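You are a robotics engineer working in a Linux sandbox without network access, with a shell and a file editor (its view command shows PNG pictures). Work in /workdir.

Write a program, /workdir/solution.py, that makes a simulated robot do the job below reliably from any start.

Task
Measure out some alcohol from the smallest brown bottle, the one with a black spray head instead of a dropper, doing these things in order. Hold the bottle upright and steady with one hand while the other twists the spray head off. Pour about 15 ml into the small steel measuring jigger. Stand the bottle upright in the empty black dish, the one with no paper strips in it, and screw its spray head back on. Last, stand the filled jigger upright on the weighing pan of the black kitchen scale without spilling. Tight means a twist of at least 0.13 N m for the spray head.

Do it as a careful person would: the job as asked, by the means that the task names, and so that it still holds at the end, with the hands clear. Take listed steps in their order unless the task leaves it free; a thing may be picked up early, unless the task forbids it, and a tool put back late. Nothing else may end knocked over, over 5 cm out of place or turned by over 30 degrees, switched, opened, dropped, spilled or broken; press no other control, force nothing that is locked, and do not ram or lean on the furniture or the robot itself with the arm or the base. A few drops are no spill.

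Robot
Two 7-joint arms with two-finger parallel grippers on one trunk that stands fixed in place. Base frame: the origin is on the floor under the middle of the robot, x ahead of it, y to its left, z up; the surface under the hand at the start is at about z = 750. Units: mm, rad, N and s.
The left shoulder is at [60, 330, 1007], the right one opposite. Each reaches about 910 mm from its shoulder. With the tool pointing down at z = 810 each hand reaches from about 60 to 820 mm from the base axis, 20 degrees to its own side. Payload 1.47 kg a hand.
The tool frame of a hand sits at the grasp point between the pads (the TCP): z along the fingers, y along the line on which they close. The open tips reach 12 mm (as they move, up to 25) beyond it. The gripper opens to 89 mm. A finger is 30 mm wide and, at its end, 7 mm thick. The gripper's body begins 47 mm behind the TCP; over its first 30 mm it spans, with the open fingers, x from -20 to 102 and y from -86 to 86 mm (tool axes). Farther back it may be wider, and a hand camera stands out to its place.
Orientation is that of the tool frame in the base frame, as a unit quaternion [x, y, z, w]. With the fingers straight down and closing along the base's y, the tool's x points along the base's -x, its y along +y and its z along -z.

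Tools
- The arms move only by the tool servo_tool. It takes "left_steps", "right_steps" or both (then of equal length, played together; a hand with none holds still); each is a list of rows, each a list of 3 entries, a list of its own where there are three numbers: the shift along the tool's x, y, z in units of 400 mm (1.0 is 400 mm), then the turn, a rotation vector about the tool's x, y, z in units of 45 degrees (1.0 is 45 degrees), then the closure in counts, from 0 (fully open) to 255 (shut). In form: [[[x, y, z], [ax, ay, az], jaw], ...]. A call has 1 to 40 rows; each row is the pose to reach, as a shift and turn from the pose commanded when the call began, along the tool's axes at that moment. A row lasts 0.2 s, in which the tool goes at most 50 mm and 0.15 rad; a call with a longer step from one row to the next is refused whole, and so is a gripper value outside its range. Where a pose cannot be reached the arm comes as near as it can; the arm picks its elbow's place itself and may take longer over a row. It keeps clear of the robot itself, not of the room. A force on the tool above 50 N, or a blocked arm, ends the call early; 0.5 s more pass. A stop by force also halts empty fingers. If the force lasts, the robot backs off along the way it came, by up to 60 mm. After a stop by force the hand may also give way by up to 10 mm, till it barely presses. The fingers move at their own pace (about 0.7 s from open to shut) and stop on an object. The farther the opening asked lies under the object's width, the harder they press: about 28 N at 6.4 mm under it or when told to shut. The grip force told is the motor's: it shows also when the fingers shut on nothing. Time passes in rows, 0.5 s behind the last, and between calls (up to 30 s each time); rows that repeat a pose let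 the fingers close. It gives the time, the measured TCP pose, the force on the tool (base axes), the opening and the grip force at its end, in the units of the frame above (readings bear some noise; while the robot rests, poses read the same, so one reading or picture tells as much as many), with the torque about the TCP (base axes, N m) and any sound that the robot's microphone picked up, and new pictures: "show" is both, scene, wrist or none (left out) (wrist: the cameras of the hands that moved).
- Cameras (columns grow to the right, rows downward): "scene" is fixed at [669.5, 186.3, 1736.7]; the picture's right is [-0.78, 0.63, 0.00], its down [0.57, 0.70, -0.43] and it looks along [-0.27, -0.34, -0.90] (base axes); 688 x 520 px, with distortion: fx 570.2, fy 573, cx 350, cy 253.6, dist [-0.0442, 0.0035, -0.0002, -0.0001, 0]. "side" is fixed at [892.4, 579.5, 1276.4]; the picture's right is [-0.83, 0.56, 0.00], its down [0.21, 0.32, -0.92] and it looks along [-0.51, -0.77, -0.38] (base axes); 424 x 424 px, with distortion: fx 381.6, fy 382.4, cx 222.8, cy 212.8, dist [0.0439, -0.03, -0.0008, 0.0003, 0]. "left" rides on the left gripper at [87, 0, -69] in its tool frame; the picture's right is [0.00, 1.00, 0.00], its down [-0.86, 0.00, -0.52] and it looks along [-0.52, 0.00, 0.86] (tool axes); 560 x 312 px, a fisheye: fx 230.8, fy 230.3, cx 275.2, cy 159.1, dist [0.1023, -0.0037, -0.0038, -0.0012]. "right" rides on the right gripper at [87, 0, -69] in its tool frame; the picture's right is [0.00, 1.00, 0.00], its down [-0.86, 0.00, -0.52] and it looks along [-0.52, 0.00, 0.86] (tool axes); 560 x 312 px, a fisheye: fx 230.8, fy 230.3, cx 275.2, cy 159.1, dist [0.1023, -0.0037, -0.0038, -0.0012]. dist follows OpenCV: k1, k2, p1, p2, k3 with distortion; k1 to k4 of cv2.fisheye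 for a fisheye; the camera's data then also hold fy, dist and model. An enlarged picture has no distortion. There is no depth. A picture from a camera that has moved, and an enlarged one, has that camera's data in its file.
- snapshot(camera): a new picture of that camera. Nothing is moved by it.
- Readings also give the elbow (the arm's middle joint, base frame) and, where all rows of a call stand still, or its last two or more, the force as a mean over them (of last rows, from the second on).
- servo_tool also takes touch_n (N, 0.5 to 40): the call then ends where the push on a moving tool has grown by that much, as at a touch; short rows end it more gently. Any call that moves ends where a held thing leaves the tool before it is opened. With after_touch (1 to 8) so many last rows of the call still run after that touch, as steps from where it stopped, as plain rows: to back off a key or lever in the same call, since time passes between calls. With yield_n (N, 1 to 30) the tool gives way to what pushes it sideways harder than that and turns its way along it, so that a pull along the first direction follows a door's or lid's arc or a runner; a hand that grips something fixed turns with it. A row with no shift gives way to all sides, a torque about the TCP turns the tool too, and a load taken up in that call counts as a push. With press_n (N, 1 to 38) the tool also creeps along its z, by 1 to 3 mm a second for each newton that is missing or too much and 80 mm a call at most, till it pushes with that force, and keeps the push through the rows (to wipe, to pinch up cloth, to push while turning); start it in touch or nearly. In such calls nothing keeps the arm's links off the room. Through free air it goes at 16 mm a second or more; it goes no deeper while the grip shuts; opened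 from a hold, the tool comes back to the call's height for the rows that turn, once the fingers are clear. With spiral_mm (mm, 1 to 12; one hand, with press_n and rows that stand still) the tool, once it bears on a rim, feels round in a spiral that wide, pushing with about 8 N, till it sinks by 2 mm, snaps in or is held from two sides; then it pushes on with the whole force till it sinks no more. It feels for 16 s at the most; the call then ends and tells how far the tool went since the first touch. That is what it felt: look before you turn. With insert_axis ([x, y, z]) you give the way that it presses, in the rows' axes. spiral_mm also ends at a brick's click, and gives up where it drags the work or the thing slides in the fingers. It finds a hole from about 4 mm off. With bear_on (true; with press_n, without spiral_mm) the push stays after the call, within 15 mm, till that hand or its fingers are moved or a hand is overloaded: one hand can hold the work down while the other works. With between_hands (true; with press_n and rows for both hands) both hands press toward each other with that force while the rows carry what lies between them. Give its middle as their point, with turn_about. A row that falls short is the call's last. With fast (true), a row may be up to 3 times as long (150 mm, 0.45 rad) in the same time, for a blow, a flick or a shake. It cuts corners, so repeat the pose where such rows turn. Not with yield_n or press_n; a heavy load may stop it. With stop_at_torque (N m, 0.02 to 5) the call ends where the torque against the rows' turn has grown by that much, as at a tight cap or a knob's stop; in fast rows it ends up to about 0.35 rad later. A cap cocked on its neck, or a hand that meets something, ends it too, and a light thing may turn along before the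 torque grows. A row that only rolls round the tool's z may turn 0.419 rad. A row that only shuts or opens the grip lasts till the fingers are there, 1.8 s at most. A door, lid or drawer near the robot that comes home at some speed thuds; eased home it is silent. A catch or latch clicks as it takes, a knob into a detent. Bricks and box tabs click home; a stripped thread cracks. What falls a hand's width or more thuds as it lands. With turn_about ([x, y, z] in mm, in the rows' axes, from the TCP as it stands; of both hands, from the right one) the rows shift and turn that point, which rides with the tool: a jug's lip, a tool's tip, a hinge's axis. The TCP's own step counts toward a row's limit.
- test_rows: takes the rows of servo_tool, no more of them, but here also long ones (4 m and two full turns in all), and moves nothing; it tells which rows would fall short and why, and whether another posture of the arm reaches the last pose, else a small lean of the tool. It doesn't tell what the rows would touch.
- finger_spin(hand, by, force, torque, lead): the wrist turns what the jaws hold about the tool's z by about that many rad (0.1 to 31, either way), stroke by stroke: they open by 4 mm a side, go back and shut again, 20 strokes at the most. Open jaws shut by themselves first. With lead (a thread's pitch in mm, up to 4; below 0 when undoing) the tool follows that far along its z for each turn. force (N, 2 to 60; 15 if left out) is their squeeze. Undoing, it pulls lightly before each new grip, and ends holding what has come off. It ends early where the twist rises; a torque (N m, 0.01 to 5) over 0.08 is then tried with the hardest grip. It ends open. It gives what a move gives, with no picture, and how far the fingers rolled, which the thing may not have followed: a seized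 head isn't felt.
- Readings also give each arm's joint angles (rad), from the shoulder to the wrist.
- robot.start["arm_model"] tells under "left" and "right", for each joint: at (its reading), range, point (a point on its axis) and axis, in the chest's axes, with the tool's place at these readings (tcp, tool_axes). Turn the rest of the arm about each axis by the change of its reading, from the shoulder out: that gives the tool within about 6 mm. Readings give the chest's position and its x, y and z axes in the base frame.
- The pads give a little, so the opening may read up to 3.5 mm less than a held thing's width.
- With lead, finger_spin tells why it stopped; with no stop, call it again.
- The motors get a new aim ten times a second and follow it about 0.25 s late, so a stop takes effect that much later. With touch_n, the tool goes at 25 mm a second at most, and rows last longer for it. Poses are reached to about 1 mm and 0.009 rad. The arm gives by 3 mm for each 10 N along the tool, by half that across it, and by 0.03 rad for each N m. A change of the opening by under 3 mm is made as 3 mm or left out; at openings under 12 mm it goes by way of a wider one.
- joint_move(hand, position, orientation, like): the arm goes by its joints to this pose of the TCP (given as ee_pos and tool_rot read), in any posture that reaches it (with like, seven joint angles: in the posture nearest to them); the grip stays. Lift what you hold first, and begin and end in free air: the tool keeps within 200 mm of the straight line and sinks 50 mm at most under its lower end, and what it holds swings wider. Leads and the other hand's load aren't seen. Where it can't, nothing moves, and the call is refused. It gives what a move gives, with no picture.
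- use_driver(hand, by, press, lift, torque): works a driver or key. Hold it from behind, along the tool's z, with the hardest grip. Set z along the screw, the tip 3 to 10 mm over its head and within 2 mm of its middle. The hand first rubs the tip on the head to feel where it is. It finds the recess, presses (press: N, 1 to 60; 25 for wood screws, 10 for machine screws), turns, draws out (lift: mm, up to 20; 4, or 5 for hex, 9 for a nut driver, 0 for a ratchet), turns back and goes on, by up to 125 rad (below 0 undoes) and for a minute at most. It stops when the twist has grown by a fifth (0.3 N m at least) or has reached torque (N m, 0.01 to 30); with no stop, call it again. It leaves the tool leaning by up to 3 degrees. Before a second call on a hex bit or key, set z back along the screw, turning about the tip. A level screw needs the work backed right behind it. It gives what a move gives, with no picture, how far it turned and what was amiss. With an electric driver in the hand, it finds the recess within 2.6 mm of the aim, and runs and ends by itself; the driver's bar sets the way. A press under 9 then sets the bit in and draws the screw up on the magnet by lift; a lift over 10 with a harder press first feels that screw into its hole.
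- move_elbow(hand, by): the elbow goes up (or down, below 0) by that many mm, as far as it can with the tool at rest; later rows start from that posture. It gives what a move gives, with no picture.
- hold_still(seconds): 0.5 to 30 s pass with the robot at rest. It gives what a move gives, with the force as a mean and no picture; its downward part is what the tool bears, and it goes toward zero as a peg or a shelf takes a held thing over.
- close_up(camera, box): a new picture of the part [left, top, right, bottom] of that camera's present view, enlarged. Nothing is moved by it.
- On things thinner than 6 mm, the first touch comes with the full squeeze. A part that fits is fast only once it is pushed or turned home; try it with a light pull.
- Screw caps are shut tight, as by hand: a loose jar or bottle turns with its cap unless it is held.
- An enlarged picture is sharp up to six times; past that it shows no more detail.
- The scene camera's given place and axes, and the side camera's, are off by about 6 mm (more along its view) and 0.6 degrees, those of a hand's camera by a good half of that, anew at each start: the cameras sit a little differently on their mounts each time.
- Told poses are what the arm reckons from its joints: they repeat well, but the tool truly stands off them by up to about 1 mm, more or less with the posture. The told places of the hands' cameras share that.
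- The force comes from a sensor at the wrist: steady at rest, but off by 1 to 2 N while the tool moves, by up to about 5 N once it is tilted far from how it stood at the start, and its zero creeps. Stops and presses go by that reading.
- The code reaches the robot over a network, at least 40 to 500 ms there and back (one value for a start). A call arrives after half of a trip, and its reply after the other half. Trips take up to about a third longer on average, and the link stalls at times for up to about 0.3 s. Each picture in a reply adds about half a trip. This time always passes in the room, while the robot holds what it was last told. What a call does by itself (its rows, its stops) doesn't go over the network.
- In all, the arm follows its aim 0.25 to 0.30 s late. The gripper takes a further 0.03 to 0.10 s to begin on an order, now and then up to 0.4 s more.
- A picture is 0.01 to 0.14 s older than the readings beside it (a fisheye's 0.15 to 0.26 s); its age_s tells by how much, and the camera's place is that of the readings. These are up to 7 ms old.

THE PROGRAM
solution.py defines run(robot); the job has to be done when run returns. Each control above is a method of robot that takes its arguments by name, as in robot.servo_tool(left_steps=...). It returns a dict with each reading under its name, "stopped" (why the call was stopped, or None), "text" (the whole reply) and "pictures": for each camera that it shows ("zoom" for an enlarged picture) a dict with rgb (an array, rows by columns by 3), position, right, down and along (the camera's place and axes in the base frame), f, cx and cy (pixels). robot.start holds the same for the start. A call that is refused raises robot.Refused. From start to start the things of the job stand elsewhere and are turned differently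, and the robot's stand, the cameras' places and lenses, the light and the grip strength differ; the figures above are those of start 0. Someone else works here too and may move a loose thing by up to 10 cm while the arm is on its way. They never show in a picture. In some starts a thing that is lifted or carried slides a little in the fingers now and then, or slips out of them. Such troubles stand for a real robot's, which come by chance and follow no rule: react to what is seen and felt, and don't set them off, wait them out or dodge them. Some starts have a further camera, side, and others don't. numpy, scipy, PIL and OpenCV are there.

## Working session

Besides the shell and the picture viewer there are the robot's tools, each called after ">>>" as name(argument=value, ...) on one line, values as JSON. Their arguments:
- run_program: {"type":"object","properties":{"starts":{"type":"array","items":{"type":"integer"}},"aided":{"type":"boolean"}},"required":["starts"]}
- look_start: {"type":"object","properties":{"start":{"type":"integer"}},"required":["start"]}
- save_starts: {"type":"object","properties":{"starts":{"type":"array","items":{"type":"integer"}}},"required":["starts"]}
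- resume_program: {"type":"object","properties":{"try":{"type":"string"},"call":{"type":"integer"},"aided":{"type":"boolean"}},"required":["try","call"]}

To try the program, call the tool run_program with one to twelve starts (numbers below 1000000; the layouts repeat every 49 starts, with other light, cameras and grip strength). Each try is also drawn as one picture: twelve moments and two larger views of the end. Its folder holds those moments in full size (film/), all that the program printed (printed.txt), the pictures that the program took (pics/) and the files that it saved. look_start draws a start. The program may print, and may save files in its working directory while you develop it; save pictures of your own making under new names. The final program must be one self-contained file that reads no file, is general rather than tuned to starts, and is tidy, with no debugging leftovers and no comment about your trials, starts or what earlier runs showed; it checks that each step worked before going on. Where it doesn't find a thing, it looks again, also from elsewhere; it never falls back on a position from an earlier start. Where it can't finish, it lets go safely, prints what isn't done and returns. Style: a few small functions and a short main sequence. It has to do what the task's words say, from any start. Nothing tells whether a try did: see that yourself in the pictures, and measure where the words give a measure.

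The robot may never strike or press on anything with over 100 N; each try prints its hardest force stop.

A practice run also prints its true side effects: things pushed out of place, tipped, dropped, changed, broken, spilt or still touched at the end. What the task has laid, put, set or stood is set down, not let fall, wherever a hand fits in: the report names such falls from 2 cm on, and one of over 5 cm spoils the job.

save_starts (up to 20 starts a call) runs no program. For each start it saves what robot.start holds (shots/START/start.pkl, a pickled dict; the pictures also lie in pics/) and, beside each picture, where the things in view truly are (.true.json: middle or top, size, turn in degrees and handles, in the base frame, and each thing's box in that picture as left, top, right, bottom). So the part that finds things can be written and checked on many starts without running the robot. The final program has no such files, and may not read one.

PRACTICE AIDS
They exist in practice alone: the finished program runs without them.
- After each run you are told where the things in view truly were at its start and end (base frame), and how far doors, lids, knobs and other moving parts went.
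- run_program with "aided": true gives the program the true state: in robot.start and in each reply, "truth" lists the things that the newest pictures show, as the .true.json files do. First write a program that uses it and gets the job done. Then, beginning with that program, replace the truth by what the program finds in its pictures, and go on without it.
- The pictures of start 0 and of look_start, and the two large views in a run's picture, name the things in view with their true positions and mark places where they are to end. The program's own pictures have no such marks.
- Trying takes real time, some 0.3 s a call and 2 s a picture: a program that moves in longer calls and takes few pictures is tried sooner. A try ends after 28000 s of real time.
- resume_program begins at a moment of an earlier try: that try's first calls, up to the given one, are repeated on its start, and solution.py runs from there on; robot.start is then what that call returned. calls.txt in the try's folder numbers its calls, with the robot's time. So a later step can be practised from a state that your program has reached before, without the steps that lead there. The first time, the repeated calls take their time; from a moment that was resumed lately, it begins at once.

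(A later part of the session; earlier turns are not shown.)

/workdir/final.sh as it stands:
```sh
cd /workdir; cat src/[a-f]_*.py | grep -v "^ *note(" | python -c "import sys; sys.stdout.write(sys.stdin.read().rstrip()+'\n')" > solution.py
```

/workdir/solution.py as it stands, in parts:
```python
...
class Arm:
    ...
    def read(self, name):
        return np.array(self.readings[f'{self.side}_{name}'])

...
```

```bash
cd /workdir && sh final.sh && cp solution.py solution_086.py && wc -l solution.py && grep -n "note(\|truth\|open(\|pickle" solution.py; awk 'length>120' solution.py | wc -l; python -m pyflakes solution.py 2>&1 | head; python -c "import ast;ast.parse(open('solution.py').read())"; sed -n 1,720p solution.py
```

```text
1201 solution.py
0
python3.13: No module named pyflakes
"""Measure 15 ml out of the spray bottle into the jigger, close the bottle in the empty dish, weigh the jigger.

Lengths are in mm and angles in degrees. A pose is (x, y, z, heading, pitch): the fingers point along the
heading, so many degrees below level, and close along a level line. A place is (x, y, z, yaw) of a thing's foot.
"""
from collections import namedtuple
from contextlib import suppress

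import cv2
import numpy as np
from scipy import ndimage
from scipy.spatial.transform import Rotation

TABLE = 750.0
UP = np.array([0.0, 0.0, 1.0])
# the thing held, the hand's pitch, the height of the grasp, how far the thing's axis lies beyond the TCP,
# the opening to come in with and the width held
Grip = namedtuple('Grip', 'thing pitch height depth opening width')
GRIP = {'bottle': Grip('bottle', 15, 40, 8, 62, 37.2),
        'jigger': Grip('jigger', 30, 36, 5, 60, 32),
        'head': Grip('head', 8, 76, 15, 50, 22),
        'twist': Grip('head', 90, 93, 0, 36, 22),
        'fallen bottle': Grip('fallen bottle', 50, 29, 0, 80, 38.5),
        'fallen jigger': Grip('fallen jigger', 50, 29, 0, 80, 34),
        'fallen head': Grip('fallen head', 50, 29, 0, 60, 24),
        'raise bottle': Grip('fallen bottle', 105, 21, 8, 56, 37.2),
        'raise jigger': Grip('fallen jigger', 120, 26.5, 5, 56, 32.5),
        'raise head': Grip('fallen head', 98, 12, 15, 44, 22)}
CARRY = 140     # lift that clears the other things
STROKE = 35     # the twisting hand turns this far either way before it would meet the holding hand's camera
LOSS = 'the held thing left the tool'


class Failed(Exception):
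    """A step did not work out."""


class Unreachable(Failed):
    """No hand gets at a thing."""


class Slipped(Failed):
    """What a hand held has slipped out of it."""


# ---------------------------------------------------------------- poses and paths

def pointing(heading, pitch):
    heading, pitch = np.broadcast_arrays(np.radians(heading), np.radians(pitch))
    return np.stack([np.cos(heading) * np.cos(pitch), np.sin(heading) * np.cos(pitch), -np.sin(pitch)], -1)


def frame(pose):
    heading, pitch = pose[..., 3], pose[..., 4]
    return np.stack([pointing(heading, pitch - 90), pointing(heading - 90, 0), pointing(heading, pitch)], -1)


def grasp(kind, foot, heading, up=0, back=0, tilt=0):
    """Pose of a hand that holds a thing whose foot is there, or that waits so far above and behind it."""
    _, pitch, height, depth, _, _ = GRIP[kind]
    tcp = (np.asarray(foot)[..., :3] + UP * up + height * pointing(heading, tilt - 90)
           - (depth + back) * pointing(heading, pitch + tilt))
    return np.stack(np.broadcast_arrays(*np.moveaxis(tcp, -1, 0), heading, pitch + tilt), -1)


def approach(kind, foot, heading):
    """Key poses on the way to a thing: high up, where the camera sees all of it, and at it."""
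    return [grasp(kind, foot, heading, 190, 60), grasp(kind, foot, heading, 30, 90), grasp(kind, foot, heading)]


def pouring(jigger, heading, tilt):
    """Pose that keeps the tilted bottle's lip over the jigger's middle and its body clear of the rim."""
    height = np.interp(tilt, [0, 45, 65, 75, 90, 110], [115, 62, 30, 21, 15, 10])
    lip = jigger[..., :3] + UP * (85 + height) + 2 * pointing(heading, 0)
    return grasp('bottle', lip - 80 * pointing(heading, tilt - 90) - 7 * pointing(heading, tilt), heading, tilt=tilt)


def poised(jigger, heading):
    """Pose just short of pouring, from which the camera sees the bottle's neck and the jigger."""
    return pouring(jigger[:3] + 25 * UP - 35 * pointing(heading, 0), heading, 45)


def viewpoint(grip, place, heading):
    """Pose from which the camera sees a place past the thing that the hand carries."""
    return grasp(grip, place[:3] - 190 * pointing(heading, 0), heading, CARRY, tilt=30 * (grip == 'bottle'))


def scatter(middle, spread, seed, count=2000):
    """Trial headings about a middle one, and a small cost for leaving it."""
    off = np.random.default_rng(seed).uniform(-1, 1, count)
    return middle + spread * off, 0.3 * off ** 2


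def trace(keys, step, turn):
    """Poses along straight legs between key poses, at most `step` and `turn` apart."""
    way = []
    for start, end in zip(keys, keys[1:]):
        leg = np.asarray(end) - start
        count = max(np.linalg.norm(leg[..., :3], axis=-1).max() / step,
                    np.linalg.norm(leg[..., 3:], axis=-1).max() / turn)
        way += [start + leg * part for part in np.linspace(0, 1, int(count) + 2)[1:]]
    return way


class Chain:
    """An arm's kinematics, to foresee whether the servo gets along a path."""

    # balls (x, y, z, radius) that stand for the hand, in the tool frame
    HAND = np.array([[0, 36, 10, 8], [0, -36, 10, 8], [0, 38, -15, 9], [0, -38, -15, 9], [0, 58, -55, 22],
                     [0, -58, -55, 22], [0, 0, -85, 42], [-36, 0, -90, 22], [0, 0, -150, 42], [0, 0, -235, 50],
                     [87, 0, -75, 20]])
    LINKS = [55, 52, 45, 80]  # radii of the wrist, the housing on its side, the forearm next to that, and the elbow

    def __init__(self, start, side):
        model, chest = start['arm_model'][side], np.array(start['chest position'])
        self.zero, (self.low, self.high) = np.array(model['at']), np.array(model['range']).T
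        self.points, self.axes = model['point'] + chest, np.array(model['axis'])
        self.tcp, self.tool = model['tcp'] + chest, np.array(model['tool_axes']).T
        self.cross, self.sign = np.cross(np.eye(3), self.axes[:, None]), 1 if side == 'left' else -1
        shoulders = [arm['point'][0] + chest for arm in start['arm_model'].values()]
        self.trunk = [(-105, 0, 30, 2000), *((x, y, 80, 1080) for x, y, _ in shoulders)]

    def forward(self, angles):
        """TCP, tool axes, joint places and joint axes for each row of joint angles."""
        turn = (angles - self.zero)[..., None, None]
        turns = np.eye(3) + np.sin(turn) * self.cross + (1 - np.cos(turn)) * (self.cross @ self.cross)
        rotation, shift, points, axes = np.tile(np.eye(3), (len(angles), 1, 1)), 0, [], []
        for joint in range(7):
            points.append(rotation @ self.points[joint] + shift)
            axes.append(rotation @ self.axes[joint])
            rotation = rotation @ turns[:, joint]
            shift = points[-1] - rotation @ self.points[joint]
        return rotation @ self.tcp + shift, rotation @ self.tool, np.stack(points, 1), np.stack(axes, 1)

    def solve(self, poses, angles, rounds):
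        """Least-motion steps of the joints toward the poses."""
        for _ in range(rounds):
            tcp, tool, points, axes = self.forward(angles)
            error = np.hstack([(poses[:, :3] - tcp) / 300, np.cross(tool, frame(poses), axis=1).sum(2) / 2])
            effect = np.concatenate([np.cross(axes, tcp[:, None] - points) / 300, axes], 2)
            normal = effect.transpose(0, 2, 1) @ effect + 1e-3 * np.eye(6)
            step = (effect @ np.linalg.solve(normal, error[..., None]))[..., 0]
            step /= np.maximum(1, np.abs(step).max(1, keepdims=True) / 0.4)
            angles = np.clip(angles + step, self.low, self.high)
        return angles

    def margins(self, poses, angles, obstacles):
        """Reserves (1 or more is ample, below 0 fails) in reach, joint range, height and clearance."""
        tcp, tool, points, axes = self.forward(angles)
        miss = np.linalg.norm(tcp - poses[:, :3], axis=1) + 100 * np.abs(tool - frame(poses)).max((1, 2))
        housing = points[:, 5] + 48 * self.sign * axes[:, 5]
        links = np.stack([points[:, 5], housing, housing + 90 * self.sign * axes[:, 4], points[:, 3]], 1)
        balls = np.hstack([tcp[:, None] + self.HAND[:, :3] @ tool.transpose(0, 2, 1), links])
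        x, y, radius, top = np.array([*obstacles, *self.trunk]).T[..., None, None]
        beside, above = np.hypot(balls[..., 0] - x, balls[..., 1] - y) - radius, balls[..., 2] - top
        gaps = np.hypot(np.maximum(beside, 0), np.maximum(above, 0)).min(0) - [*self.HAND[:, 3], *self.LINKS]
        return np.stack([2 - miss / 2, np.minimum(angles - self.low, self.high - angles).min(1) / 0.4 - 0.1,
                         (2.8 - angles[:, 3]) / 0.3, (links[..., 2] - self.LINKS - TABLE - 10).min(1) / 60,
                         (points[:, 3, 2] - TABLE - 130) / 80, gaps[:, :4].min(1) / 15, gaps[:, 4:].min(1) / 30], 1)

    def cost(self, keys, angles, obstacles):
        """How tight each path is for an arm that sets out in those postures; infinite where it fails."""
        alive, worst = np.arange(len(angles)), np.ones((len(angles), 7))
        for poses in [keys[0], *trace(keys, 50, 10)]:
            before, angles = angles, self.solve(poses[alive], angles, 2)
            worst[alive] = np.minimum(worst[alive], self.margins(poses[alive], angles, obstacles))
            good = (worst[alive].min(1) > 0) & (np.abs(angles - before).max(1) < 0.5)
            alive, angles = alive[good], angles[good]
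            if not len(alive):
                break
        cost = np.full(len(worst), np.inf)
        cost[alive] = ((1 - worst[alive]) ** 2).sum(1)
        return cost

    def postures(self, poses, now):
        """One posture for each pose, found from a random guess or from the present one."""
        guesses = 0.8 * np.random.default_rng(0).uniform(self.low, self.high, (len(poses), 7))
        guesses[::5] = now
        return self.solve(poses, guesses, 25)


# ---------------------------------------------------------------- seeing

GREY, BLUE, SALMON = np.array([[1 / 3] * 3, [0, 0, 1], [4, -3.5, 0]])


class View:
    """A picture together with the camera that took it."""

    def __init__(self, picture, shift=0):
        self.picture, self.rgb = picture, picture['rgb'].astype(np.float32)
        self.eye = np.array(picture['position']) + shift
        self.axes = np.array([picture['right'], picture['down'], picture['along']])

    def project(self, points):
        lens = self.picture
        x, y, z = np.moveaxis((points - self.eye) @ self.axes.T, -1, 0)
        off = np.hypot(x, y) + 1e-9
        angle = np.minimum(np.arctan2(off, z), 1.5)
        fisheye = lens.get('model') == 'fisheye'
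        scale = (angle * np.polyval([*lens['dist'][::-1], 1], angle ** 2) if fisheye else np.tan(angle)) / off
        return lens['cy'] + lens.get('fy', lens['f']) * scale * y, lens['cx'] + lens['f'] * scale * x

    def sample(self, image, points):
        """The image's values where the points appear; NaN outside the picture."""
        return ndimage.map_coordinates(image, self.project(points), order=1, cval=np.nan)

    def tone(self, tint, blur, points):
        """How much of the tint each pixel has, blurred by so many mm at about these points."""
        pixels = blur * self.picture['f'] / np.median(np.linalg.norm(points - self.eye, axis=-1))
        return np.log(cv2.GaussianBlur(self.rgb, (0, 0), max(0.5, pixels)) + 20) @ tint

    def contrast(self, points, normals, gap, tint):
        """From -1 to 1: how much more of the tint there is `gap` mm along each normal than against it."""
        rays = points - self.eye
        seen = (normals ** 2).sum(-1) - (normals * rays).sum(-1) ** 2 / (rays ** 2).sum(-1)
        across, tone = gap * normals / np.sqrt(np.maximum(seen, 0.1))[..., None], self.tone(tint, 0.4 * gap, points)
        return np.tanh((self.sample(tone, points + across) - self.sample(tone, points - across)) / 0.6)


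def round_outline(walls, rims):
    """Outline of a round thing, as points and outward normals for given places and a given eye.

    Walls are (z, r, z, r, samples). Rims are (z, r, from, to, samples), in degrees from the side that faces
    an eye above them.
    """
    z, r, slope = np.vstack([np.c_[np.linspace((z0, r0), (z1, r1), 2 * n + 1)[1::2], [(r1 - r0) / (z1 - z0)] * n]
                             for z0, r0, z1, r1, n in walls] + [np.zeros((0, 3))]).T
    rim_z, rim_r, rim_angle = np.vstack([np.linspace((h, size, a0), (h, size, a1), n)
                                         for h, size, a0, a1, n in rims] + [np.zeros((0, 3))]).T

    def outline(places, eye):
        x, y, height = (eye - places[:, :3]).T[..., None]
        graze = np.degrees(np.arccos(np.clip((r + slope * (height - z)) / np.hypot(x, y), -1, 1)))
        angles = np.hstack([graze, -graze, rim_angle + 180 * (height < rim_z)])
        out = pointing(np.degrees(np.arctan2(y, x)) + angles, 0)
        points = places[:, None, :3] + out * np.r_[r, r, rim_r][:, None] + UP * np.r_[z, z, rim_z][:, None]
        return points, out - UP * np.r_[slope, slope, 0.5 * np.cos(np.radians(rim_angle))][:, None]
    return outline


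def fallen(outline, radius, middle):
    """Outline of a round thing on its side, its top toward the yaw; its place is `middle` mm along it."""
    def on_side(places, eye):
        axes = frame(np.c_[places, np.zeros(len(places))])
        foot = places[:, None, :3] + UP * radius - middle * axes[:, None, :, 2]
        points, normals = outline(0 * places, ((eye - foot) @ axes)[:, 0])
        return foot + points @ axes.transpose(0, 2, 1), normals @ axes.transpose(0, 2, 1)
    return on_side


def scale_outline(places, eye):
    side, along = np.repeat([0, 90, 180, 270], 5), np.tile(np.linspace(-0.8, 0.8, 5), 4)[:, None]
    out, reach = pointing(places[:, 3:] + side, 0), np.where(side % 180, 85, 110)[:, None]
    points = places[:, None, :3] + out * reach + np.cross(UP, out) * along * (195 - reach)
    points[..., 2] += np.where(((eye - points) * out).sum(-1) > 0, 4, 18)
    return points, out


def finger_outline(tool):
    """Outline of the wide open fingertips of a hand with these axes."""
    edges = [((-14.3, 44.7, -24), (-14.3, 44.7, 6), (0, -1, 0)), ((-10, 44.3, 9.8), (12, 44.3, 9.8), (0, -1, 0)),
             ((15.7, 47, 9.3), (15.7, 50.5, 9.3), (0, 0, 1)), ((15.7, 51.2, -6), (15.7, 51.2, 8), (0, 1, 0))]
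    finger = np.vstack([np.linspace((start, out), (end, out), 5) for start, end, out in edges])
    points, normals = (np.vstack([finger, finger * [1, -1, 1]]) @ tool.T).transpose(1, 0, 2)
    return lambda places, eye: (places[:, None, :3] + points, normals)


def against(outline, tint=BLUE):
    """The pattern of a thing with this outline that has less of the tint than what lies round it."""
    return lambda view, places, gap: view.contrast(*outline(places, view.eye), gap, tint)


def jigger_outline(part):
    """Outline of a lying jigger, drawn in toward its axis to this part of its width."""
    walls = [(0, 19.7 * part, 32, 12.5 * part, 3), (32, 12.5 * part, 85, 19.7 * part, 5)]
    return fallen(round_outline(walls, [(0, 19.7, -50, 50, 3), (85, 19.7, 130, 230, 3)]), 19.7, 36)


def jigger_skin(places, eye):
    """Ten rows of seven points on the side of a jigger that faces the eye, the first three about its waist."""
    z = np.repeat([27, 32, 37, 5, 14, 23, 42, 54, 66, 78], 7)[:, None]
< truncated lines 286-440 >
...rue) / 45
        return {f'{self.side}_steps': [[*row, self.jaw] for row in zip(shifts.tolist(), turns.tolist())]}

    def passes(self, keys):
        """The robot's own verdict on a path from here; it knows better than the plan where its arms would meet."""
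        way = np.array(trace([self.pose(keys[0][3]), *keys], 1000, 60))
        try:
            return f'{self.side} hand would fall short' not in self.robot.test_rows(**self.rows(way))
        except self.robot.Refused:  # too long to tell
            return True

    def move(self, *keys, step=40, turn=8, slack=6, **feel):
        """Servo through the poses. With a `feel` option, tells whether that stopped the move."""
        goal = np.asarray(keys[-1])
        way, stopped = np.array(trace([self.pose(keys[0][3]), *keys], step, turn) + [goal]), ''
        while len(way) and not stopped:
            done = 40 if len(way) <= 40 else 30
            stopped = self.call('servo_tool', **self.rows(way[:done]), **feel)
            if LOSS in stopped:  # that of the other hand, so this one goes on
                stopped, done = '', np.abs(way - self.pose(way[0, 3])).sum(1).argmin()
            way = way[done:]
        if not feel and np.abs(self.pose(goal[3]) - goal).max() > slack:
            raise Failed(f'the {self.side} hand could not go where it should')
        return bool(stopped)

    def shift(self, offset, **options):
        return self.move(self.pose() + [*offset, 0, 0], **options)

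    def stay(self, **feel):
        if LOSS in self.call('servo_tool', **{f'{self.side}_steps': [[[0, 0, 0], [0, 0, 0], self.jaw]] * 2}, **feel):
            self.stay(**feel)

    def grip(self, opening):
        self.jaw = float(np.clip(255 * (1 - opening / 88.8), 0, 255))
        self.stay()

    def loaded(self):
        return self.jaw == 255 and self.read('opening') > 8

    def holds(self, grip):
        return self.loaded() and abs(self.read('opening') - GRIP[grip].width) < 3

    def plan(self, keys, obstacles=(), extra=0, free=True):
        """Cost, key poses and first posture of the best path; keys is a list of key poses, one row for each path.

        Unless `free`, the arm has to servo there from its present posture.
        """
        keys, now = np.array(keys), self.read('joint angles')
        if free:
            angles, whole = self.chain.postures(keys[0], now), keys
        else:
            angles, whole = np.tile(now, (keys.shape[1], 1)), [np.array([self.pose(k[3]) for k in keys[0]]), *keys]
        swerve = self.chain.forward((angles + now) / 2)[0] - (whole[0][:, :3] + self.read('ee_pos')) / 2
        wrist_flip = np.maximum(-angles[:, 5], 0)
        effort = 0.03 * np.linalg.norm(angles - now, axis=1) + (swerve ** 2).sum(1) / 400 ** 2 + wrist_flip
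        costs = self.chain.cost(whole, angles, obstacles) + extra + effort
        for posture in self.shunned:
            costs += 3 * (np.abs(angles - posture).max(1) < 0.6)
        for _ in range(0 if free else 5):
            path = keys[:, costs.argmin()]
            if np.isinf(costs.min()) or self.passes(path):
                break
            costs += 3 * (np.abs(keys[..., 3].T - path[:, 3]).max(1) < 20)
        return costs.min(), keys[:, costs.argmin()], angles[costs.argmin()]

    def swing(self, tcp, tool, angles, splits=2):
        """Go by the joints; where the robot finds no way, as for a flip of the wrist, by the posture halfway."""
        try:
            with suppress(Slipped):  # whoever needs the load checks for it
                self.call('joint_move', hand=self.side, position=tcp.tolist(), like=angles.tolist(),
                          orientation=Rotation.from_matrix(tool).as_quat().tolist())
        except Unreachable:
            halfway = (angles + self.read('joint angles')) / 2
            middle, axes, *_ = self.chain.forward(halfway[None])
            if not splits or middle[0, 2] < TABLE + 160:
                raise
            self.swing(np.maximum(middle[0], [-np.inf, -np.inf, TABLE + 240]), axes[0], halfway, splits - 1)
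            self.swing(tcp, tool, angles, splits - 1)

    def enter(self, path, angles):
        """Go to a path's start in a given posture; tells whether it can go on. If not, that posture is shunned."""
        with suppress(Unreachable):
            self.swing(path[0, :3], frame(path[0]), angles)
        ready = np.abs(self.pose(path[0, 3]) - path[0]).max() < 6 and (len(path) == 1 or self.passes(path[1:]))
        self.shunned = [] if ready else [*self.shunned, angles]
        return ready

    def travel(self, *keys):
        """Go to the first pose, in a posture from which the servo gets on through the others."""
        for _ in range(5):
            cost, path, angles = self.plan(np.repeat(np.array(keys, float)[:, None], 1200, 1))
            if np.isfinite(cost) and self.enter(path, angles):
                return
        raise Unreachable(f'the {self.side} arm finds no way')

    def park(self):
        """Get out of the other arm's way, with the elbow too."""
        if np.abs(self.pose() - self.home).max() > 6:
            self.travel(self.home)
        if self.chain.sign * (self.chain.points[0] - self.read('elbow'))[1] > 80:
            with suppress(Failed):
                self.call('move_elbow', hand=self.side, by=200)

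    def overlook(self, point):
        """The view, above the fingers, from over a point of the table; None out of reach. A load is kept as it is."""
        loaded = self.loaded()
        heading, extra = scatter(self.bearing(point), 80, 6, 300)
        pitch = np.full(300, self.pose()[4]) if loaded else np.linspace(45, 80, 300)
        back = np.interp(pitch, [15, 45, 80], [330, 175, 20])[:, None]
        poses = np.c_[[*point, TABLE + 230] - back * pointing(heading, 0), heading, pitch]
        cost, path, angles = self.plan([poses], extra=extra, free=not loaded)
        if np.isinf(cost) or not (loaded or self.enter(path, angles)):
            return None
        if loaded:
            self.move(*path, step=25, slack=np.inf)
        view = self.look()
        view.rgb = view.rgb[:200]
        return view

    def calibrate(self, picture):
        """Find how the camera truly sits on the hand from where it sees the open fingertips."""
        tcp = self.read('ee_pos')
        score, seen = fit(against(finger_outline(self.tool()), GREY), View(picture), tcp, [12, 12, 12], [1.5, 0.6, 0.2])
        if score > self.trust:
            self.trust, self.mount_error = score, (tcp - seen) @ self.tool()

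    def look(self):
        picture = self.robot.snapshot(camera=self.side)['pictures'][self.side]
        if self.trust < 0.7 and self.jaw == 0:
            self.calibrate(picture)
        return View(picture, self.tool() @ self.mount_error)

    def zoom(self, point, radius):
        """Enlarged view of a ball round a point."""
        local = (point - self.read('ee_pos')) @ self.tool() - self.mount_error - self.mount[0]
        middle = np.array(self.first.project(self.first.eye + self.mount[1] @ local @ self.first.axes))
        half = int(np.clip(self.first.picture['f'] * radius / np.linalg.norm(local), 40, 150))
        row, column = np.clip(middle, half, np.array(self.first.rgb.shape[:2]) - half).astype(int).tolist()
        reply = self.robot.close_up(camera=self.side, box=[column - half, row - half, column + half, row + half])
        return View(reply['pictures']['zoom'], self.tool() @ self.mount_error)


# ---------------------------------------------------------------- the table and what stands on it

class Scene:
    CELL = 10
    CELLS = grid(np.array([600, 0, TABLE]), [400, 600, 0], CELL)[:, :, 0]
    LOOKOUTS = [(450, 190, 1100, 0, 75), (540, 190, 1030, 0, 35), (640, 150, 990, -15, 30), (380, 300, 1050, -40, 55)]

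    def __init__(self, robot):
        readings = dict(robot.start)
        self.arms = [Arm(robot, 'left', readings), Arm(robot, 'right', readings)]
        self.places, (self.bare, self.foreign) = {}, np.zeros((2, *self.CELLS.shape[:2]))

    def other(self, arm):
        return self.arms[arm is self.arms[0]]

    def confirm(self, arm, kind, place, proof):
        """Look for a thing about a place in an enlarged picture, and note where it is."""
        shape = SHAPE[kind]
        view = arm.zoom(place[:3] + UP * shape.height / 2, shape.radius + 55)
        score, seen = fit(shape.fine, view, place, [30, 30, 0, shape.turns[1]], shape.steps[1:])
        there = score > (proof if distance(seen, place) < 15 else shape.proof)
        if there:
            self.places[kind] = seen
        return there

    def sight(self, arm, kind):
        """Tells whether a thing is about where it was; for that, less proof will do."""
        return self.confirm(arm, kind, self.places[kind], 0.7 * SHAPE[kind].proof)

    def spot(self, arms, kinds, views, middle, reach):
        """Tells whether a thing of these kinds is at one of the places where the views seem to show it."""
        found = [candidate for kind in kinds for candidate in candidates(kind, views, middle, reach)]
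        for _, kind, place in sorted(found, key=lambda candidate: -candidate[0]):
            taken = any(distance(place, other) < other[2] for other in self.obstacles(kind))
            if taken or self.at(self.foreign, place[None, :3], 1)[0] or kind == 'dish' and strips(views, place) > 0.03:
                continue
            if self.confirm(min(arms, key=lambda arm: distance(arm.pose(), place)), kind, place, SHAPE[kind].proof):
                return True
        return False

    def survey(self):
        """Find the things of the job, the bare parts of the table and those where other dark things stand."""
        missing, seen = ['scale', 'dish', 'bottle', 'jigger'], []
        for pose in self.LOOKOUTS:
            for arm in self.arms:
                arm.travel(arm.mirrored(pose))
            seen += [arm.look() for arm in self.arms]
            for kind in list(missing):
                plain = pose[4] < 70 or SHAPE[kind].height < 50  # a slender thing cannot be told from straight above
                if plain and self.spot(self.arms, [kind], seen[-2:], (600, 0), (400, 550)):
                    missing.remove(kind)
            if len(seen) > 2 and not missing:
                return self.chart(seen)
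        raise Failed(f'cannot find the {missing[0]}')

    def chart(self, views):
        """Note which cells show the table's colour, taken to be the commonest, and which are dark in every view."""
        colour = np.log([np.dstack([view.sample(plane, self.CELLS) for plane in cv2.split(view.rgb + 10)])
                         for view in views])
        hue, light = colour - colour.mean(3, keepdims=True), colour.mean(3)
        lit = light > np.nanmedian(light, (1, 2), keepdims=True) - 0.6
        usual = np.array([np.median(hues[cells], 0) for hues, cells in zip(hue, lit)])[:, None, None]
        self.bare[:] = (lit & (np.linalg.norm(hue - usual, axis=3) < 0.17)).any(0)
        dark = np.isfinite(light).any(0) & ~lit.any(0)
        self.foreign[:] = ndimage.binary_erosion(ndimage.binary_dilation(dark, iterations=5), iterations=4)
        for kind, place in self.places.items():
            self.foreign[np.linalg.norm(self.CELLS - place[:3], axis=2) < SHAPE[kind].radius + 25] = 0

    def search(self, arm, kind, last):
        """Find a thing again, standing or lying, at its last place or ever farther from it."""
        name = kind.split()[-1]
        self.places.pop(kind, None)
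        for middle in sorted(grid(last[:2], [150, 300], 150).reshape(-1, 2), key=lambda point: distance(point, last)):
            views = [view for aside in (-70, 70) if (view := arm.overlook(middle + [0, aside]))]
            if views and self.spot([arm], SHAPE.keys() & {name, 'fallen ' + name}, views, middle, (170, 170)):
                return
        raise Failed(f'cannot find the {name} again')

    def at(self, chart, points, beyond=0):
        cells = np.moveaxis(points - self.CELLS[0, 0], -1, 0)[:2] / self.CELL
        return ndimage.map_coordinates(chart, cells, order=0, cval=beyond)

    def obstacles(self, but):
        """Upright cylinders (x, y, radius, top) for the known things but one."""
        found = []
        for kind, place in self.places.items():
            radius, height = SHAPE[kind][:2]
            if kind == 'scale':
                ahead, aside = pointing(place[3] + np.array([0, 90]), 0)[:, :2]
                found += [(*place[:2] + a * ahead + b * aside, 48, TABLE + height)
                          for a in (-72, 0, 72) for b in (-47, 47)]
            elif kind != but:
                found.append((*place[:2], radius, place[2] + height))
        return found

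    def clutter(self, place, headings):
        """The share of the table that is not bare under a hand that comes in along each heading."""
        back, aside = grid(np.array([-130, 0]), [120, 60], 20).reshape(-1, 2).T[..., None, None]
        under = place[:3] + back * pointing(headings, 0) + aside * pointing(headings + 90, 0)
        return 1 - self.at(self.bare, under).mean(0)

    def stand(self, onto):
        """Where the foot of a thing goes that is stood in the dish, on the scale's pan or at a given place."""
        if not isinstance(onto, str):
            return onto
        place = self.places[onto]
        return place + [0, 0, 5, 0] if onto == 'dish' else place + [*(15 * pointing(place[3], 0) + 18 * UP), 0]

    def free_spots(self, kind=None):
        """Roomy bare places in easy reach of both hands, the best first. The thing named is not in its own way."""
        room = self.CELL * ndimage.distance_transform_edt(ndimage.binary_closing(self.bare))
        for x, y, radius, _ in self.obstacles(kind):
            room = np.minimum(room, np.linalg.norm(self.CELLS[..., :2] - [x, y], axis=2) - radius - 25)
        merit = np.minimum(room, 85) - 0.15 * np.linalg.norm(self.CELLS[..., :2] - [500, -50], axis=2)
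        spots = []
        for _ in range(6):
            spots.append(np.r_[self.CELLS.reshape(-1, 3)[merit.argmax()], 0])
            merit[np.linalg.norm(self.CELLS - spots[-1][:3], axis=2) < 60] = -np.inf
        return spots


def distance(place, other):
    return np.hypot(place[0] - other[0], place[1] - other[1])


# ---------------------------------------------------------------- taking and setting down

PROBES = [np.array([*(far * pointing(turn, 0)), 0]) for far, count in ((0, 1), (3.5, 6), (7, 9))
          for turn in np.arange(count) * 360 / count]


def put_paths(scene, arm, grip, onto):
    """Trial paths that set a held thing down, and their costs."""
    place = scene.stand(onto)
    heading, cost = scatter(arm.bearing(place), 90, 1)
    keys = [grasp(grip, place, heading, CARRY), *approach(grip, place, heading)[::-1]]
    if isinstance(onto, str):
        keys.insert(0, viewpoint(grip, place, heading))
    return keys, cost + scene.clutter(place, heading) / 2


def plan_grasp(scene, grip, place, arms, onward):
```

>>> run_program(starts=[174,175,176,177,178,179,180,181,182,183,184,185], aided=false)

```text
start 174: the program ran to its end; ended at 423 s after 213 calls; force stops 0; side effects: none; picture: runs/086_start174/film.png
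truly, at the start (base frame, mm): spray bottle middle [725.0, -94.0, 790.0], turned -50.0 degrees; jigger middle [714.0, 154.0, 793.0], turned -152.0 degrees; empty dish middle [346.0, -199.0, 765.0], turned 159.0 degrees; kitchen scale pan top [388.0, 180.0, 768.0], turned -90.0 degrees; kitchen scale tare button middle [284.0, 125.0, 769.0], slid to -0.0 (shut 0.0, open 2.0); kitchen scale middle [370.0, 180.0, 759.0], turned -90.0 degrees; record card middle [598.0, 164.0, 751.0], turned -88.0 degrees
truly, at the end (base frame, mm): spray bottle middle [346.0, -200.0, 795.0], turned -102.0 degrees; jigger middle [386.0, 175.0, 811.0], turned -178.0 degrees; empty dish middle [346.0, -199.0, 765.0], turned 159.0 degrees; kitchen scale pan top [388.0, 180.0, 768.0], turned -90.0 degrees; used glove middle [591.0, 448.0, 764.0]; scent menu middle [620.0, 447.0, 751.0], turned -88.0 degrees; metal sheet middle [629.0, -438.0, 751.0], turned -93.0 degrees; spray button middle [346.0, -200.0, 859.0], slid to -0.0 (shut 0.0, open 4.0); ink pad middle [560.0, 725.0, 758.0], turned -90.0 degrees; metal sheet middle [633.0, 374.0, 750.0], turned -89.0 degrees; spray head middle [346.0, -200.0, 806.0], turned -53.0 degrees; paper straw middle [611.0, 329.0, 756.0], turned 177.0 degrees; candle jar middle [689.0, -351.0, 798.0], turned -20.0 degrees; scent menu middle [640.0, 320.0, 751.0], turned -91.0 degrees; instruction card middle [635.0, 313.0, 752.0], turned -90.0 degrees
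truly, parts that move: kitchen scale tare button slides from 0 (shut) to 2 (open) mm: -0 at the start, -0 to -0 on the way, -0 at the end; spray button slides from 0 (shut) to 4 (open) mm: -0 at the start, -0 to -0 on the way, -0 at the end

start 175: the program ran to its end; ended at 541 s after 286 calls; force stops 0; side effects: none; picture: runs/086_start175/film.png
truly, at the start (base frame, mm): spray bottle middle [725.0, -94.0, 790.0], turned -50.0 degrees; jigger middle [753.0, -7.0, 793.0], turned -95.0 degrees; empty dish middle [370.0, -304.0, 765.0], turned -141.0 degrees; kitchen scale pan top [388.0, 180.0, 768.0], turned -90.0 degrees; kitchen scale tare button middle [284.0, 125.0, 769.0], slid to -0.0 (shut 0.0, open 2.0); kitchen scale middle [370.0, 180.0, 759.0], turned -90.0 degrees
truly, at the end (base frame, mm): spray bottle middle [370.0, -307.0, 795.0], turned -115.0 degrees; jigger middle [386.0, 178.0, 811.0], turned -76.0 degrees; empty dish middle [370.0, -304.0, 765.0], turned -141.0 degrees; kitchen scale pan top [388.0, 180.0, 768.0], turned -90.0 degrees; spray button middle [370.0, -307.0, 859.0], slid to -0.0 (shut 0.0, open 4.0); spray head middle [370.0, -307.0, 806.0], turned 115.0 degrees; used glove middle [591.0, 448.0, 764.0]; scent menu middle [620.0, 447.0, 751.0], turned -88.0 degrees; metal sheet middle [629.0, -438.0, 751.0], turned -93.0 degrees; ink pad middle [560.0, 725.0, 758.0], turned -90.0 degrees; metal sheet middle [633.0, 374.0, 750.0], turned -89.0 degrees; paper straw middle [611.0, 329.0, 756.0], turned 177.0 degrees; candle jar middle [689.0, -351.0, 798.0], turned -20.0 degrees; scent menu middle [640.0, 320.0, 751.0], turned -91.0 degrees; instruction card middle [635.0, 313.0, 752.0],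 turned -90.0 degrees
truly, parts that move: kitchen scale tare button slides from 0 (shut) to 2 (open) mm: -0 at the start, -0 to -0 on the way, -0 at the end; spray button slides from 0 (shut) to 4 (open) mm: -0 at the start, -0 to -0 on the way, -0 at the end

start 176: the program ran to its end; ended at 436 s after 228 calls; force stops 0; side effects: none; picture: runs/086_start176/film.png
truly, at the start (base frame, mm): spray bottle middle [725.0, -94.0, 790.0], turned -50.0 degrees; jigger middle [729.0, 183.0, 793.0], turned -90.0 degrees; empty dish middle [352.0, -126.0, 765.0], turned -68.0 degrees; kitchen scale pan top [388.0, 180.0, 768.0], turned -90.0 degrees; kitchen scale middle [370.0, 180.0, 759.0], turned -90.0 degrees; kitchen scale tare button middle [284.0, 125.0, 769.0], slid to -0.0 (shut 0.0, open 2.0); record card middle [598.0, 164.0, 751.0], turned -88.0 degrees
truly, at the end (base frame, mm): spray bottle middle [353.0, -128.0, 795.0], turned -61.0 degrees; jigger middle [386.0, 176.0, 811.0], turned -115.0 degrees; empty dish middle [352.0, -126.0, 765.0], turned -68.0 degrees; kitchen scale pan top [388.0, 180.0, 768.0], turned -90.0 degrees; used glove middle [591.0, 448.0, 764.0]; scent menu middle [620.0, 447.0, 751.0], turned -88.0 degrees; metal sheet middle [629.0, -438.0, 751.0], turned -93.0 degrees; ink pad middle [560.0, 725.0, 758.0], turned -90.0 degrees; metal sheet middle [633.0, 374.0, 750.0], turned -89.0 degrees; paper straw middle [611.0, 329.0, 756.0], turned 177.0 degrees; candle jar middle [689.0, -351.0, 798.0], turned -20.0 degrees; scent menu middle [640.0, 320.0, 751.0], turned -91.0 degrees; instruction card middle [635.0, 313.0, 752.0], turned -90.0 degrees
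truly, parts that move: kitchen scale tare button slides from 0 (shut) to 2 (open) mm: -0 at the start, -0 to -0 on the way, -0 at the end; spray button slides from 0 (shut) to 4 (open) mm: -0 at the start, -0 to -0 on the way, -0 at the end

start 177: the program ran to its end; ended at 399 s after 211 calls; force stops 0; side effects: none; picture: runs/086_start177/film.png
truly, at the start (base frame, mm): spray bottle middle [775.0, -144.0, 790.0], turned -50.0 degrees; jigger middle [773.0, 97.0, 793.0], turned -90.0 degrees; empty dish middle [457.0, -263.0, 765.0], turned 142.0 degrees; kitchen scale pan top [438.0, 130.0, 768.0], turned -90.0 degrees; kitchen scale tare button middle [334.0, 75.0, 769.0], slid to -0.0 (shut 0.0, open 2.0); kitchen scale middle [420.0, 130.0, 759.0], turned -90.0 degrees; spray button middle [775.0, -144.0, 854.0], slid to -0.0 (shut 0.0, open 4.0); spray head middle [775.0, -144.0, 801.0], turned -50.0 degrees
truly, at the end (base frame, mm): spray bottle middle [457.0, -263.0, 795.0], turned -25.0 degrees; jigger middle [434.0, 127.0, 811.0], turned -88.0 degrees; empty dish middle [457.0, -263.0, 765.0], turned 142.0 degrees; kitchen scale pan top [438.0, 130.0, 768.0], turned -90.0 degrees; spray button middle [457.0, -263.0, 859.0], slid to -0.0 (shut 0.0, open 4.0); spray head middle [457.0, -263.0, 806.0], turned 36.0 degrees; ink pad middle [610.0, 675.0, 758.0], turned -90.0 degrees; used glove middle [641.0, 398.0, 764.0]; metal sheet middle [679.0, -488.0, 751.0], turned -93.0 degrees; rubber stamp middle [545.0, 785.0, 789.0], turned -90.0 degrees; scent menu middle [670.0, 397.0, 751.0], turned -88.0 degrees; candle jar middle [739.0, -401.0, 798.0], turned -20.0 degrees
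truly, parts that move: kitchen scale tare button slides from 0 (shut) to 2 (open) mm: -0 at the start, -0 to -0 on the way, -0 at the end; spray button slides from 0 (shut) to 4 (open) mm: -0 at the start, -0 to -0 on the way, -0 at the end

start 178: the program ran to its end; ended at 450 s after 209 calls; force stops 0; side effects: none; picture: runs/086_start178/film.png
truly, at the start (base frame, mm): spray bottle middle [725.0, -94.0, 790.0], turned -50.0 degrees; jigger middle [785.0, -6.0, 793.0], turned -158.0 degrees; empty dish middle [387.0, -197.0, 765.0], turned -169.0 degrees; kitchen scale pan top [388.0, 180.0, 768.0], turned -90.0 degrees; kitchen scale tare button middle [284.0, 125.0, 769.0], slid to -0.0 (shut 0.0, open 2.0); kitchen scale middle [370.0, 180.0, 759.0], turned -90.0 degrees; record card middle [598.0, 164.0, 751.0], turned -88.0 degrees
truly, at the end (base frame, mm): spray bottle middle [388.0, -196.0, 795.0], turned 34.0 degrees; jigger middle [387.0, 178.0, 811.0], turned -135.0 degrees; empty dish middle [387.0, -197.0, 765.0], turned -169.0 degrees; kitchen scale pan top [388.0, 180.0, 768.0], turned -90.0 degrees; used glove middle [591.0, 448.0, 764.0]; scent menu middle [620.0, 447.0, 751.0], turned -88.0 degrees; metal sheet middle [629.0, -438.0, 751.0], turned -93.0 degrees; spray button middle [388.0, -196.0, 859.0], slid to -0.0 (shut 0.0, open 4.0); ink pad middle [560.0, 725.0, 758.0], turned -90.0 degrees; spray head middle [388.0, -196.0, 806.0], turned 94.0 degrees; metal sheet middle [633.0, 374.0, 750.0], turned -89.0 degrees; paper straw middle [611.0, 329.0, 756.0], turned 177.0 degrees; candle jar middle [689.0, -351.0, 798.0], turned -20.0 degrees; scent menu middle [640.0, 320.0, 751.0], turned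 -91.0 degrees; instruction card middle [635.0, 313.0, 752.0], turned -90.0 degrees
truly, parts that move: kitchen scale tare button slides from 0 (shut) to 2 (open) mm: -0 at the start, -0 to -0 on the way, -0 at the end; spray button slides from 0 (shut) to 4 (open) mm: -0 at the start, -0 to -0 on the way, -0 at the end

start 179: the program ran to its end; ended at 371 s after 210 calls; force stops 0; side effects: none; picture: runs/086_start179/film.png
truly, at the start (base frame, mm): spray bottle middle [725.0, -144.0, 790.0], turned -50.0 degrees; jigger middle [713.0, 137.0, 793.0], turned -87.0 degrees; empty dish middle [449.0, -238.0, 765.0], turned -27.0 degrees; kitchen scale pan top [388.0, 130.0, 768.0], turned -90.0 degrees; kitchen scale middle [370.0, 130.0, 759.0], turned -90.0 degrees; kitchen scale tare button middle [284.0, 75.0, 769.0], slid to -0.0 (shut 0.0, open 2.0); record card middle [598.0, 114.0, 751.0], turned -88.0 degrees; paper straw middle [611.0, 279.0, 756.0], turned 177.0 degrees; instruction card middle [635.0, 263.0, 752.0], turned -90.0 degrees; scent menu middle [640.0, 270.0, 751.0], turned -91.0 degrees
truly, at the end (base frame, mm): spray bottle middle [450.0, -238.0, 795.0], turned -102.0 degrees; jigger middle [381.0, 129.0, 811.0], turned -79.0 degrees; empty dish middle [449.0, -238.0, 765.0], turned -27.0 degrees; kitchen scale pan top [388.0, 130.0, 768.0], turned -90.0 degrees; spray button middle [450.0, -238.0, 859.0], slid to -0.0 (shut 0.0, open 4.0); used glove middle [591.0, 398.0, 764.0]; spray head middle [450.0, -238.0, 806.0], turned -50.0 degrees; ink pad middle [560.0, 675.0, 758.0], turned -90.0 degrees; metal sheet middle [629.0, -488.0, 751.0], turned -93.0 degrees; scent menu middle [620.0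, 397.0, 751.0], turned -88.0 degrees; candle jar middle [689.0, -401.0, 798.0], turned -20.0 degrees; rubber stamp middle [495.0, 785.0, 789.0], turned -90.0 degrees; metal sheet middle [633.0, 324.0, 750.0], turned -89.0 degrees; fork middle [712.0, 551.0, 757.0], turned 150.0 degrees
truly, parts that move: kitchen scale tare button slides from 0 (shut) to 2 (open) mm: -0 at the start, -0 to -0 on the way, -0 at the end; spray button slides from 0 (shut) to 4 (open) mm: -0 at the start, -0 to -0 on the way, -0 at the end

start 180: the program ran to its end; ended at 385 s after 215 calls; force stops 0; side effects: none; picture: runs/086_start180/film.png
truly, at the start (base frame, mm): spray bottle middle [725.0, -194.0, 790.0], turned -50.0 degrees; jigger middle [701.0, 66.0, 793.0], turned 67.0 degrees; empty dish middle [251.0, -135.0, 765.0], turned 86.0 degrees; kitchen scale pan top [388.0, 80.0, 768.0], turned -90.0 degrees; kitchen scale middle [370.0, 80.0, 759.0], turned -90.0 degrees; kitchen scale tare button middle [284.0, 25.0, 769.0], slid to -0.0 (shut 0.0, open 2.0); spray button middle [725.0, -194.0, 854.0], slid to -0.0 (shut 0.0, open 4.0); spray head middle [725.0, -194.0, 801.0], turned -50.0 degrees; record card middle [598.0, 64.0, 751.0], turned -88.0 degrees; paper straw middle [611.0, 229.0, 756.0], turned 177.0 degrees
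truly, at the end (base frame, mm): spray bottle middle [251.0, -132.0, 795.0], turned -39.0 degrees; jigger middle [383.0, 78.0, 811.0], turned 114.0 degrees; empty dish middle [251.0, -135.0, 765.0], turned 86.0 degrees; kitchen scale pan top [388.0, 80.0, 768.0], turned -90.0 degrees; ink pad middle [560.0, 625.0, 758.0], turned -90.0 degrees; rubber stamp middle [495.0, 735.0, 789.0], turned -90.0 degrees; metal sheet middle [629.0, -538.0, 751.0], turned -93.0 degrees; used glove middle [591.0, 348.0, 764.0]; candle jar middle [689.0, -451.0, 798.0], turned -20.0 degrees; scent menu middle [620.0, 347.0, 751.0], turned -88.0 degrees; dial middle [520.0, 825.0, 798.0], turned to 0.0 degrees (shut 0.0, open 355.0); fork middle [712.0, 501.0, 757.0], turned 150.0 degrees; gift card middle [610.0, 745.0, 750.0], turned -86.0 degrees
truly, parts that move: kitchen scale tare button slides from 0 (shut) to 2 (open) mm: -0 at the start, -0 to -0 on the way, -0 at the end; spray button slides from 0 (shut) to 4 (open) mm: -0 at the start, -0 to -0 on the way, -0 at the end; dial turns from 0 (shut) to 355 (open) degrees: 0 at the start, 0 to 0 on the way, 0 at the end

start 181: the program ran to its end; ended at 560 s after 268 calls; force stops 0; side effects: none; picture: runs/086_start181/film.png
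truly, at the start (base frame, mm): spray bottle middle [725.0, -44.0, 790.0], turned -50.0 degrees; jigger middle [723.0, 197.0, 793.0], turned -90.0 degrees; empty dish middle [421.0, -218.0, 765.0], turned -38.0 degrees; kitchen scale pan top [388.0, 230.0, 768.0], turned -90.0 degrees; kitchen scale tare button middle [284.0, 175.0, 769.0], slid to -0.0 (shut 0.0, open 2.0); kitchen scale middle [370.0, 230.0, 759.0], turned -90.0 degrees; record card middle [598.0, 214.0, 751.0], turned -88.0 degrees
truly, at the end (base frame, mm): spray bottle middle [420.0, -216.0, 795.0], turned -143.0 degrees; jigger middle [385.0, 236.0, 811.0], turned -175.0 degrees; empty dish middle [421.0, -218.0, 765.0], turned -38.0 degrees; kitchen scale pan top [388.0, 230.0, 768.0], turned -90.0 degrees; used glove middle [591.0, 498.0, 764.0]; spray button middle [420.0, -216.0, 859.0], slid to -0.0 (shut 0.0, open 4.0); scent menu middle [620.0, 497.0, 751.0], turned -88.0 degrees; spray head middle [420.0, -216.0, 806.0], turned -25.0 degrees; paper straw middle [611.0, 379.0, 756.0], turned 177.0 degrees; metal sheet middle [633.0, 424.0, 750.0], turned -89.0 degrees; metal sheet middle [629.0, -388.0, 751.0], turned -93.0 degrees; instruction card middle [635.0, 363.0, 752.0], turned -90.0 degrees; scent menu middle [640.0, 370.0, 751.0], turned -91.0 degrees; ink pad middle [560.0, 775.0, 758.0], turned -90.0 degrees
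truly, parts that move: kitchen scale tare button slides from 0 (shut) to 2 (open) mm: -0 at the start, -0 to -0 on the way, -0 at the end; spray button slides from 0 (shut) to 4 (open) mm: -0 at the start, -0 to -0 on the way, -0 at the end

start 182: the program ran to its end; ended at 455 s after 220 calls; force stops 0; side effects: none; picture: runs/086_start182/film.png
truly, at the start (base frame, mm): spray bottle middle [725.0, -194.0, 790.0], turned -50.0 degrees; jigger middle [787.0, -105.0, 793.0], turned 126.0 degrees; empty dish middle [339.0, -313.0, 765.0], turned 103.0 degrees; kitchen scale pan top [388.0, 80.0, 768.0], turned -90.0 degrees; kitchen scale middle [370.0, 80.0, 759.0], turned -90.0 degrees; kitchen scale tare button middle [284.0, 25.0, 769.0], slid to -0.0 (shut 0.0, open 2.0); record card middle [598.0, 64.0, 751.0], turned -88.0 degrees; paper straw middle [611.0, 229.0, 756.0], turned 177.0 degrees; instruction card middle [635.0, 213.0, 752.0], turned -90.0 degrees; scent menu middle [640.0, 220.0, 751.0], turned -91.0 degrees; metal sheet middle [633.0, 274.0, 750.0], turned -89.0 degrees; used glove middle [591.0, 348.0, 764.0]
truly, at the end (base frame, mm): spray bottle middle [339.0, -314.0, 795.0], turned 10.0 degrees; jigger middle [385.0, 83.0, 811.0], turned 165.0 degrees; empty dish middle [339.0, -313.0, 765.0], turned 103.0 degrees; kitchen scale pan top [388.0, 82.0, 768.0], turned -90.0 degrees; spray button middle [339.0, -314.0, 859.0], slid to -0.0 (shut 0.0, open 4.0); spray head middle [339.0, -314.0, 806.0], turned 72.0 degrees; ink pad middle [560.0, 625.0, 758.0], turned -90.0 degrees; rubber stamp middle [495.0, 735.0, 789.0], turned -90.0 degrees; metal sheet middle [629.0, -538.0, 751.0], turned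 -93.0 degrees; candle jar middle [689.0, -451.0, 798.0], turned -20.0 degrees; used glove middle [591.0, 348.0, 764.0]; scent menu middle [620.0, 347.0, 751.0], turned -88.0 degrees; dial middle [520.0, 825.0, 798.0], turned to 0.0 degrees (shut 0.0, open 355.0); fork middle [712.0, 502.0, 757.0], turned 150.0 degrees; gift card middle [610.0, 745.0, 750.0], turned -86.0 degrees
truly, parts that move: kitchen scale tare button slides from 0 (shut) to 2 (open) mm: -0 at the start, -0 to -0 on the way, -0 at the end; spray button slides from 0 (shut) to 4 (open) mm: -0 at the start, -0 to -0 on the way, -0 at the end; dial turns from 0 (shut) to 355 (open) degrees: 0 at the start, 0 to 0 on the way, 0 at the end

start 183: the program ran to its end; ended at 371 s after 219 calls; force stops 0; side effects: none; picture: runs/086_start183/film.png
truly, at the start (base frame, mm): spray bottle middle [725.0, -144.0, 790.0], turned -50.0 degrees; jigger middle [723.0, 97.0, 793.0], turned -90.0 degrees; empty dish middle [317.0, -275.0, 765.0], turned 64.0 degrees; kitchen scale pan top [388.0, 130.0, 768.0], turned -90.0 degrees; kitchen scale middle [370.0, 130.0, 759.0], turned -90.0 degrees; kitchen scale tare button middle [284.0, 75.0, 769.0], slid to -0.0 (shut 0.0, open 2.0); record card middle [598.0, 114.0, 751.0], turned -88.0 degrees
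truly, at the end (base frame, mm): spray bottle middle [315.0, -276.0, 795.0], turned -84.0 degrees; jigger middle [387.0, 127.0, 811.0], turned -115.0 degrees; empty dish middle [317.0, -275.0, 765.0], turned 64.0 degrees; kitchen scale pan top [388.0, 130.0, 768.0], turned -90.0 degrees; spray button middle [315.0, -276.0, 859.0], slid to -0.0 (shut 0.0, open 4.0); spray head middle [315.0, -276.0, 806.0], turned -22.0 degrees; used glove middle [591.0, 398.0, 764.0]; ink pad middle [560.0, 675.0, 758.0], turned -90.0 degrees; metal sheet middle [629.0, -488.0, 751.0], turned -93.0 degrees; scent menu middle [620.0, 397.0, 751.0], turned -88.0 degrees; candle jar middle [689.0, -401.0, 798.0], turned -20.0 degrees; rubber stamp middle [495.0, 785.0, 789.0], turned -90.0 degrees; metal sheet middle [633.0, 324.0, 750.0], turned -89.0 degrees; fork middle [712.0, 551.0, 757.0], turned 150.0 degrees
truly, parts that move: kitchen scale tare button slides from 0 (shut) to 2 (open) mm: -0 at the start, -0 to -0 on the way, -0 at the end; spray button slides from 0 (shut) to 4 (open) mm: -0 at the start, -0 to -0 on the way, -0 at the end

start 184: the program ran to its end; ended at 373 s after 215 calls; force stops 0; side effects: none; picture: runs/086_start184/film.png
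truly, at the start (base frame, mm): spray bottle middle [725.0, -44.0, 790.0], turned -50.0 degrees; jigger middle [928.0, 232.0, 793.0], turned 172.0 degrees; empty dish middle [299.0, 20.0, 765.0], turned -6.0 degrees; kitchen scale pan top [388.0, 230.0, 768.0], turned -90.0 degrees; kitchen scale tare button middle [284.0, 175.0, 769.0], slid to -0.0 (shut 0.0, open 2.0); kitchen scale middle [370.0, 230.0, 759.0], turned -90.0 degrees; record card middle [598.0, 214.0, 751.0], turned -88.0 degrees
truly, at the end (base frame, mm): spray bottle middle [297.0, 20.0, 795.0], turned -137.0 degrees; jigger middle [387.0, 225.0, 811.0], turned -177.0 degrees; empty dish middle [299.0, 20.0, 765.0], turned -6.0 degrees; kitchen scale pan top [388.0, 230.0, 768.0], turned -90.0 degrees; used glove middle [591.0, 498.0, 764.0]; scent menu middle [620.0, 497.0, 751.0], turned -88.0 degrees; paper straw middle [611.0, 379.0, 756.0], turned 177.0 degrees; metal sheet middle [633.0, 424.0, 750.0], turned -89.0 degrees; metal sheet middle [629.0, -388.0, 751.0], turned -93.0 degrees; instruction card middle [635.0, 363.0, 752.0], turned -90.0 degrees; scent menu middle [640.0, 370.0, 751.0], turned -91.0 degrees; ink pad middle [560.0, 775.0, 758.0], turned -90.0 degrees
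truly, parts that move: kitchen scale tare button slides from 0 (shut) to 2 (open) mm: -0 at the start, -0 to -0 on the way, -0 at the end; spray button slides from 0 (shut) to 4 (open) mm: -0 at the start, -0 to -0 on the way, -0 at the end

start 185: the program ran to its end; ended at 470 s after 243 calls; force stops 0; side effects: none; picture: runs/086_start185/film.png
truly, at the start (base frame, mm): spray bottle middle [725.0, -144.0, 790.0], turned -50.0 degrees; jigger middle [711.0, 126.0, 793.0], turned 25.0 degrees; empty dish middle [238.0, -113.0, 765.0], turned 178.0 degrees; kitchen scale pan top [388.0, 130.0, 768.0], turned -90.0 degrees; kitchen scale middle [370.0, 130.0, 759.0], turned -90.0 degrees; kitchen scale tare button middle [284.0, 75.0, 769.0], slid to -0.0 (shut 0.0, open 2.0)
truly, at the end (base frame, mm): spray bottle middle [187.0, -144.0, 795.0], turned -74.0 degrees; jigger middle [510.0, -60.0, 793.0], turned -15.0 degrees; empty dish middle [210.0, -132.0, 765.0], turned 171.0 degrees; kitchen scale pan top [388.0, 130.0, 768.0], turned -90.0 degrees; used glove middle [591.0, 398.0, 764.0]; ink pad middle [560.0, 675.0, 758.0], turned -90.0 degrees; metal sheet middle [629.0, -488.0, 751.0], turned -93.0 degrees; scent menu middle [620.0, 397.0, 751.0], turned -88.0 degrees; candle jar middle [689.0, -401.0, 798.0], turned -20.0 degrees; rubber stamp middle [495.0, 785.0, 789.0], turned -90.0 degrees; metal sheet middle [633.0, 324.0, 750.0], turned -89.0 degrees; fork middle [712.0, 551.0, 757.0], turned 150.0 degrees
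truly, parts that move: kitchen scale tare button slides from 0 (shut) to 2 (open) mm: -0 at the start, -0 to -0 on the way, -0 at the end; spray button slides from 0 (shut) to 4 (open) mm: -0 at the start, -0 to -0 on the way, -0 at the end
Not done: screwing the spray head on; standing 15 ml on the scale (lost hold of the bottle).
```

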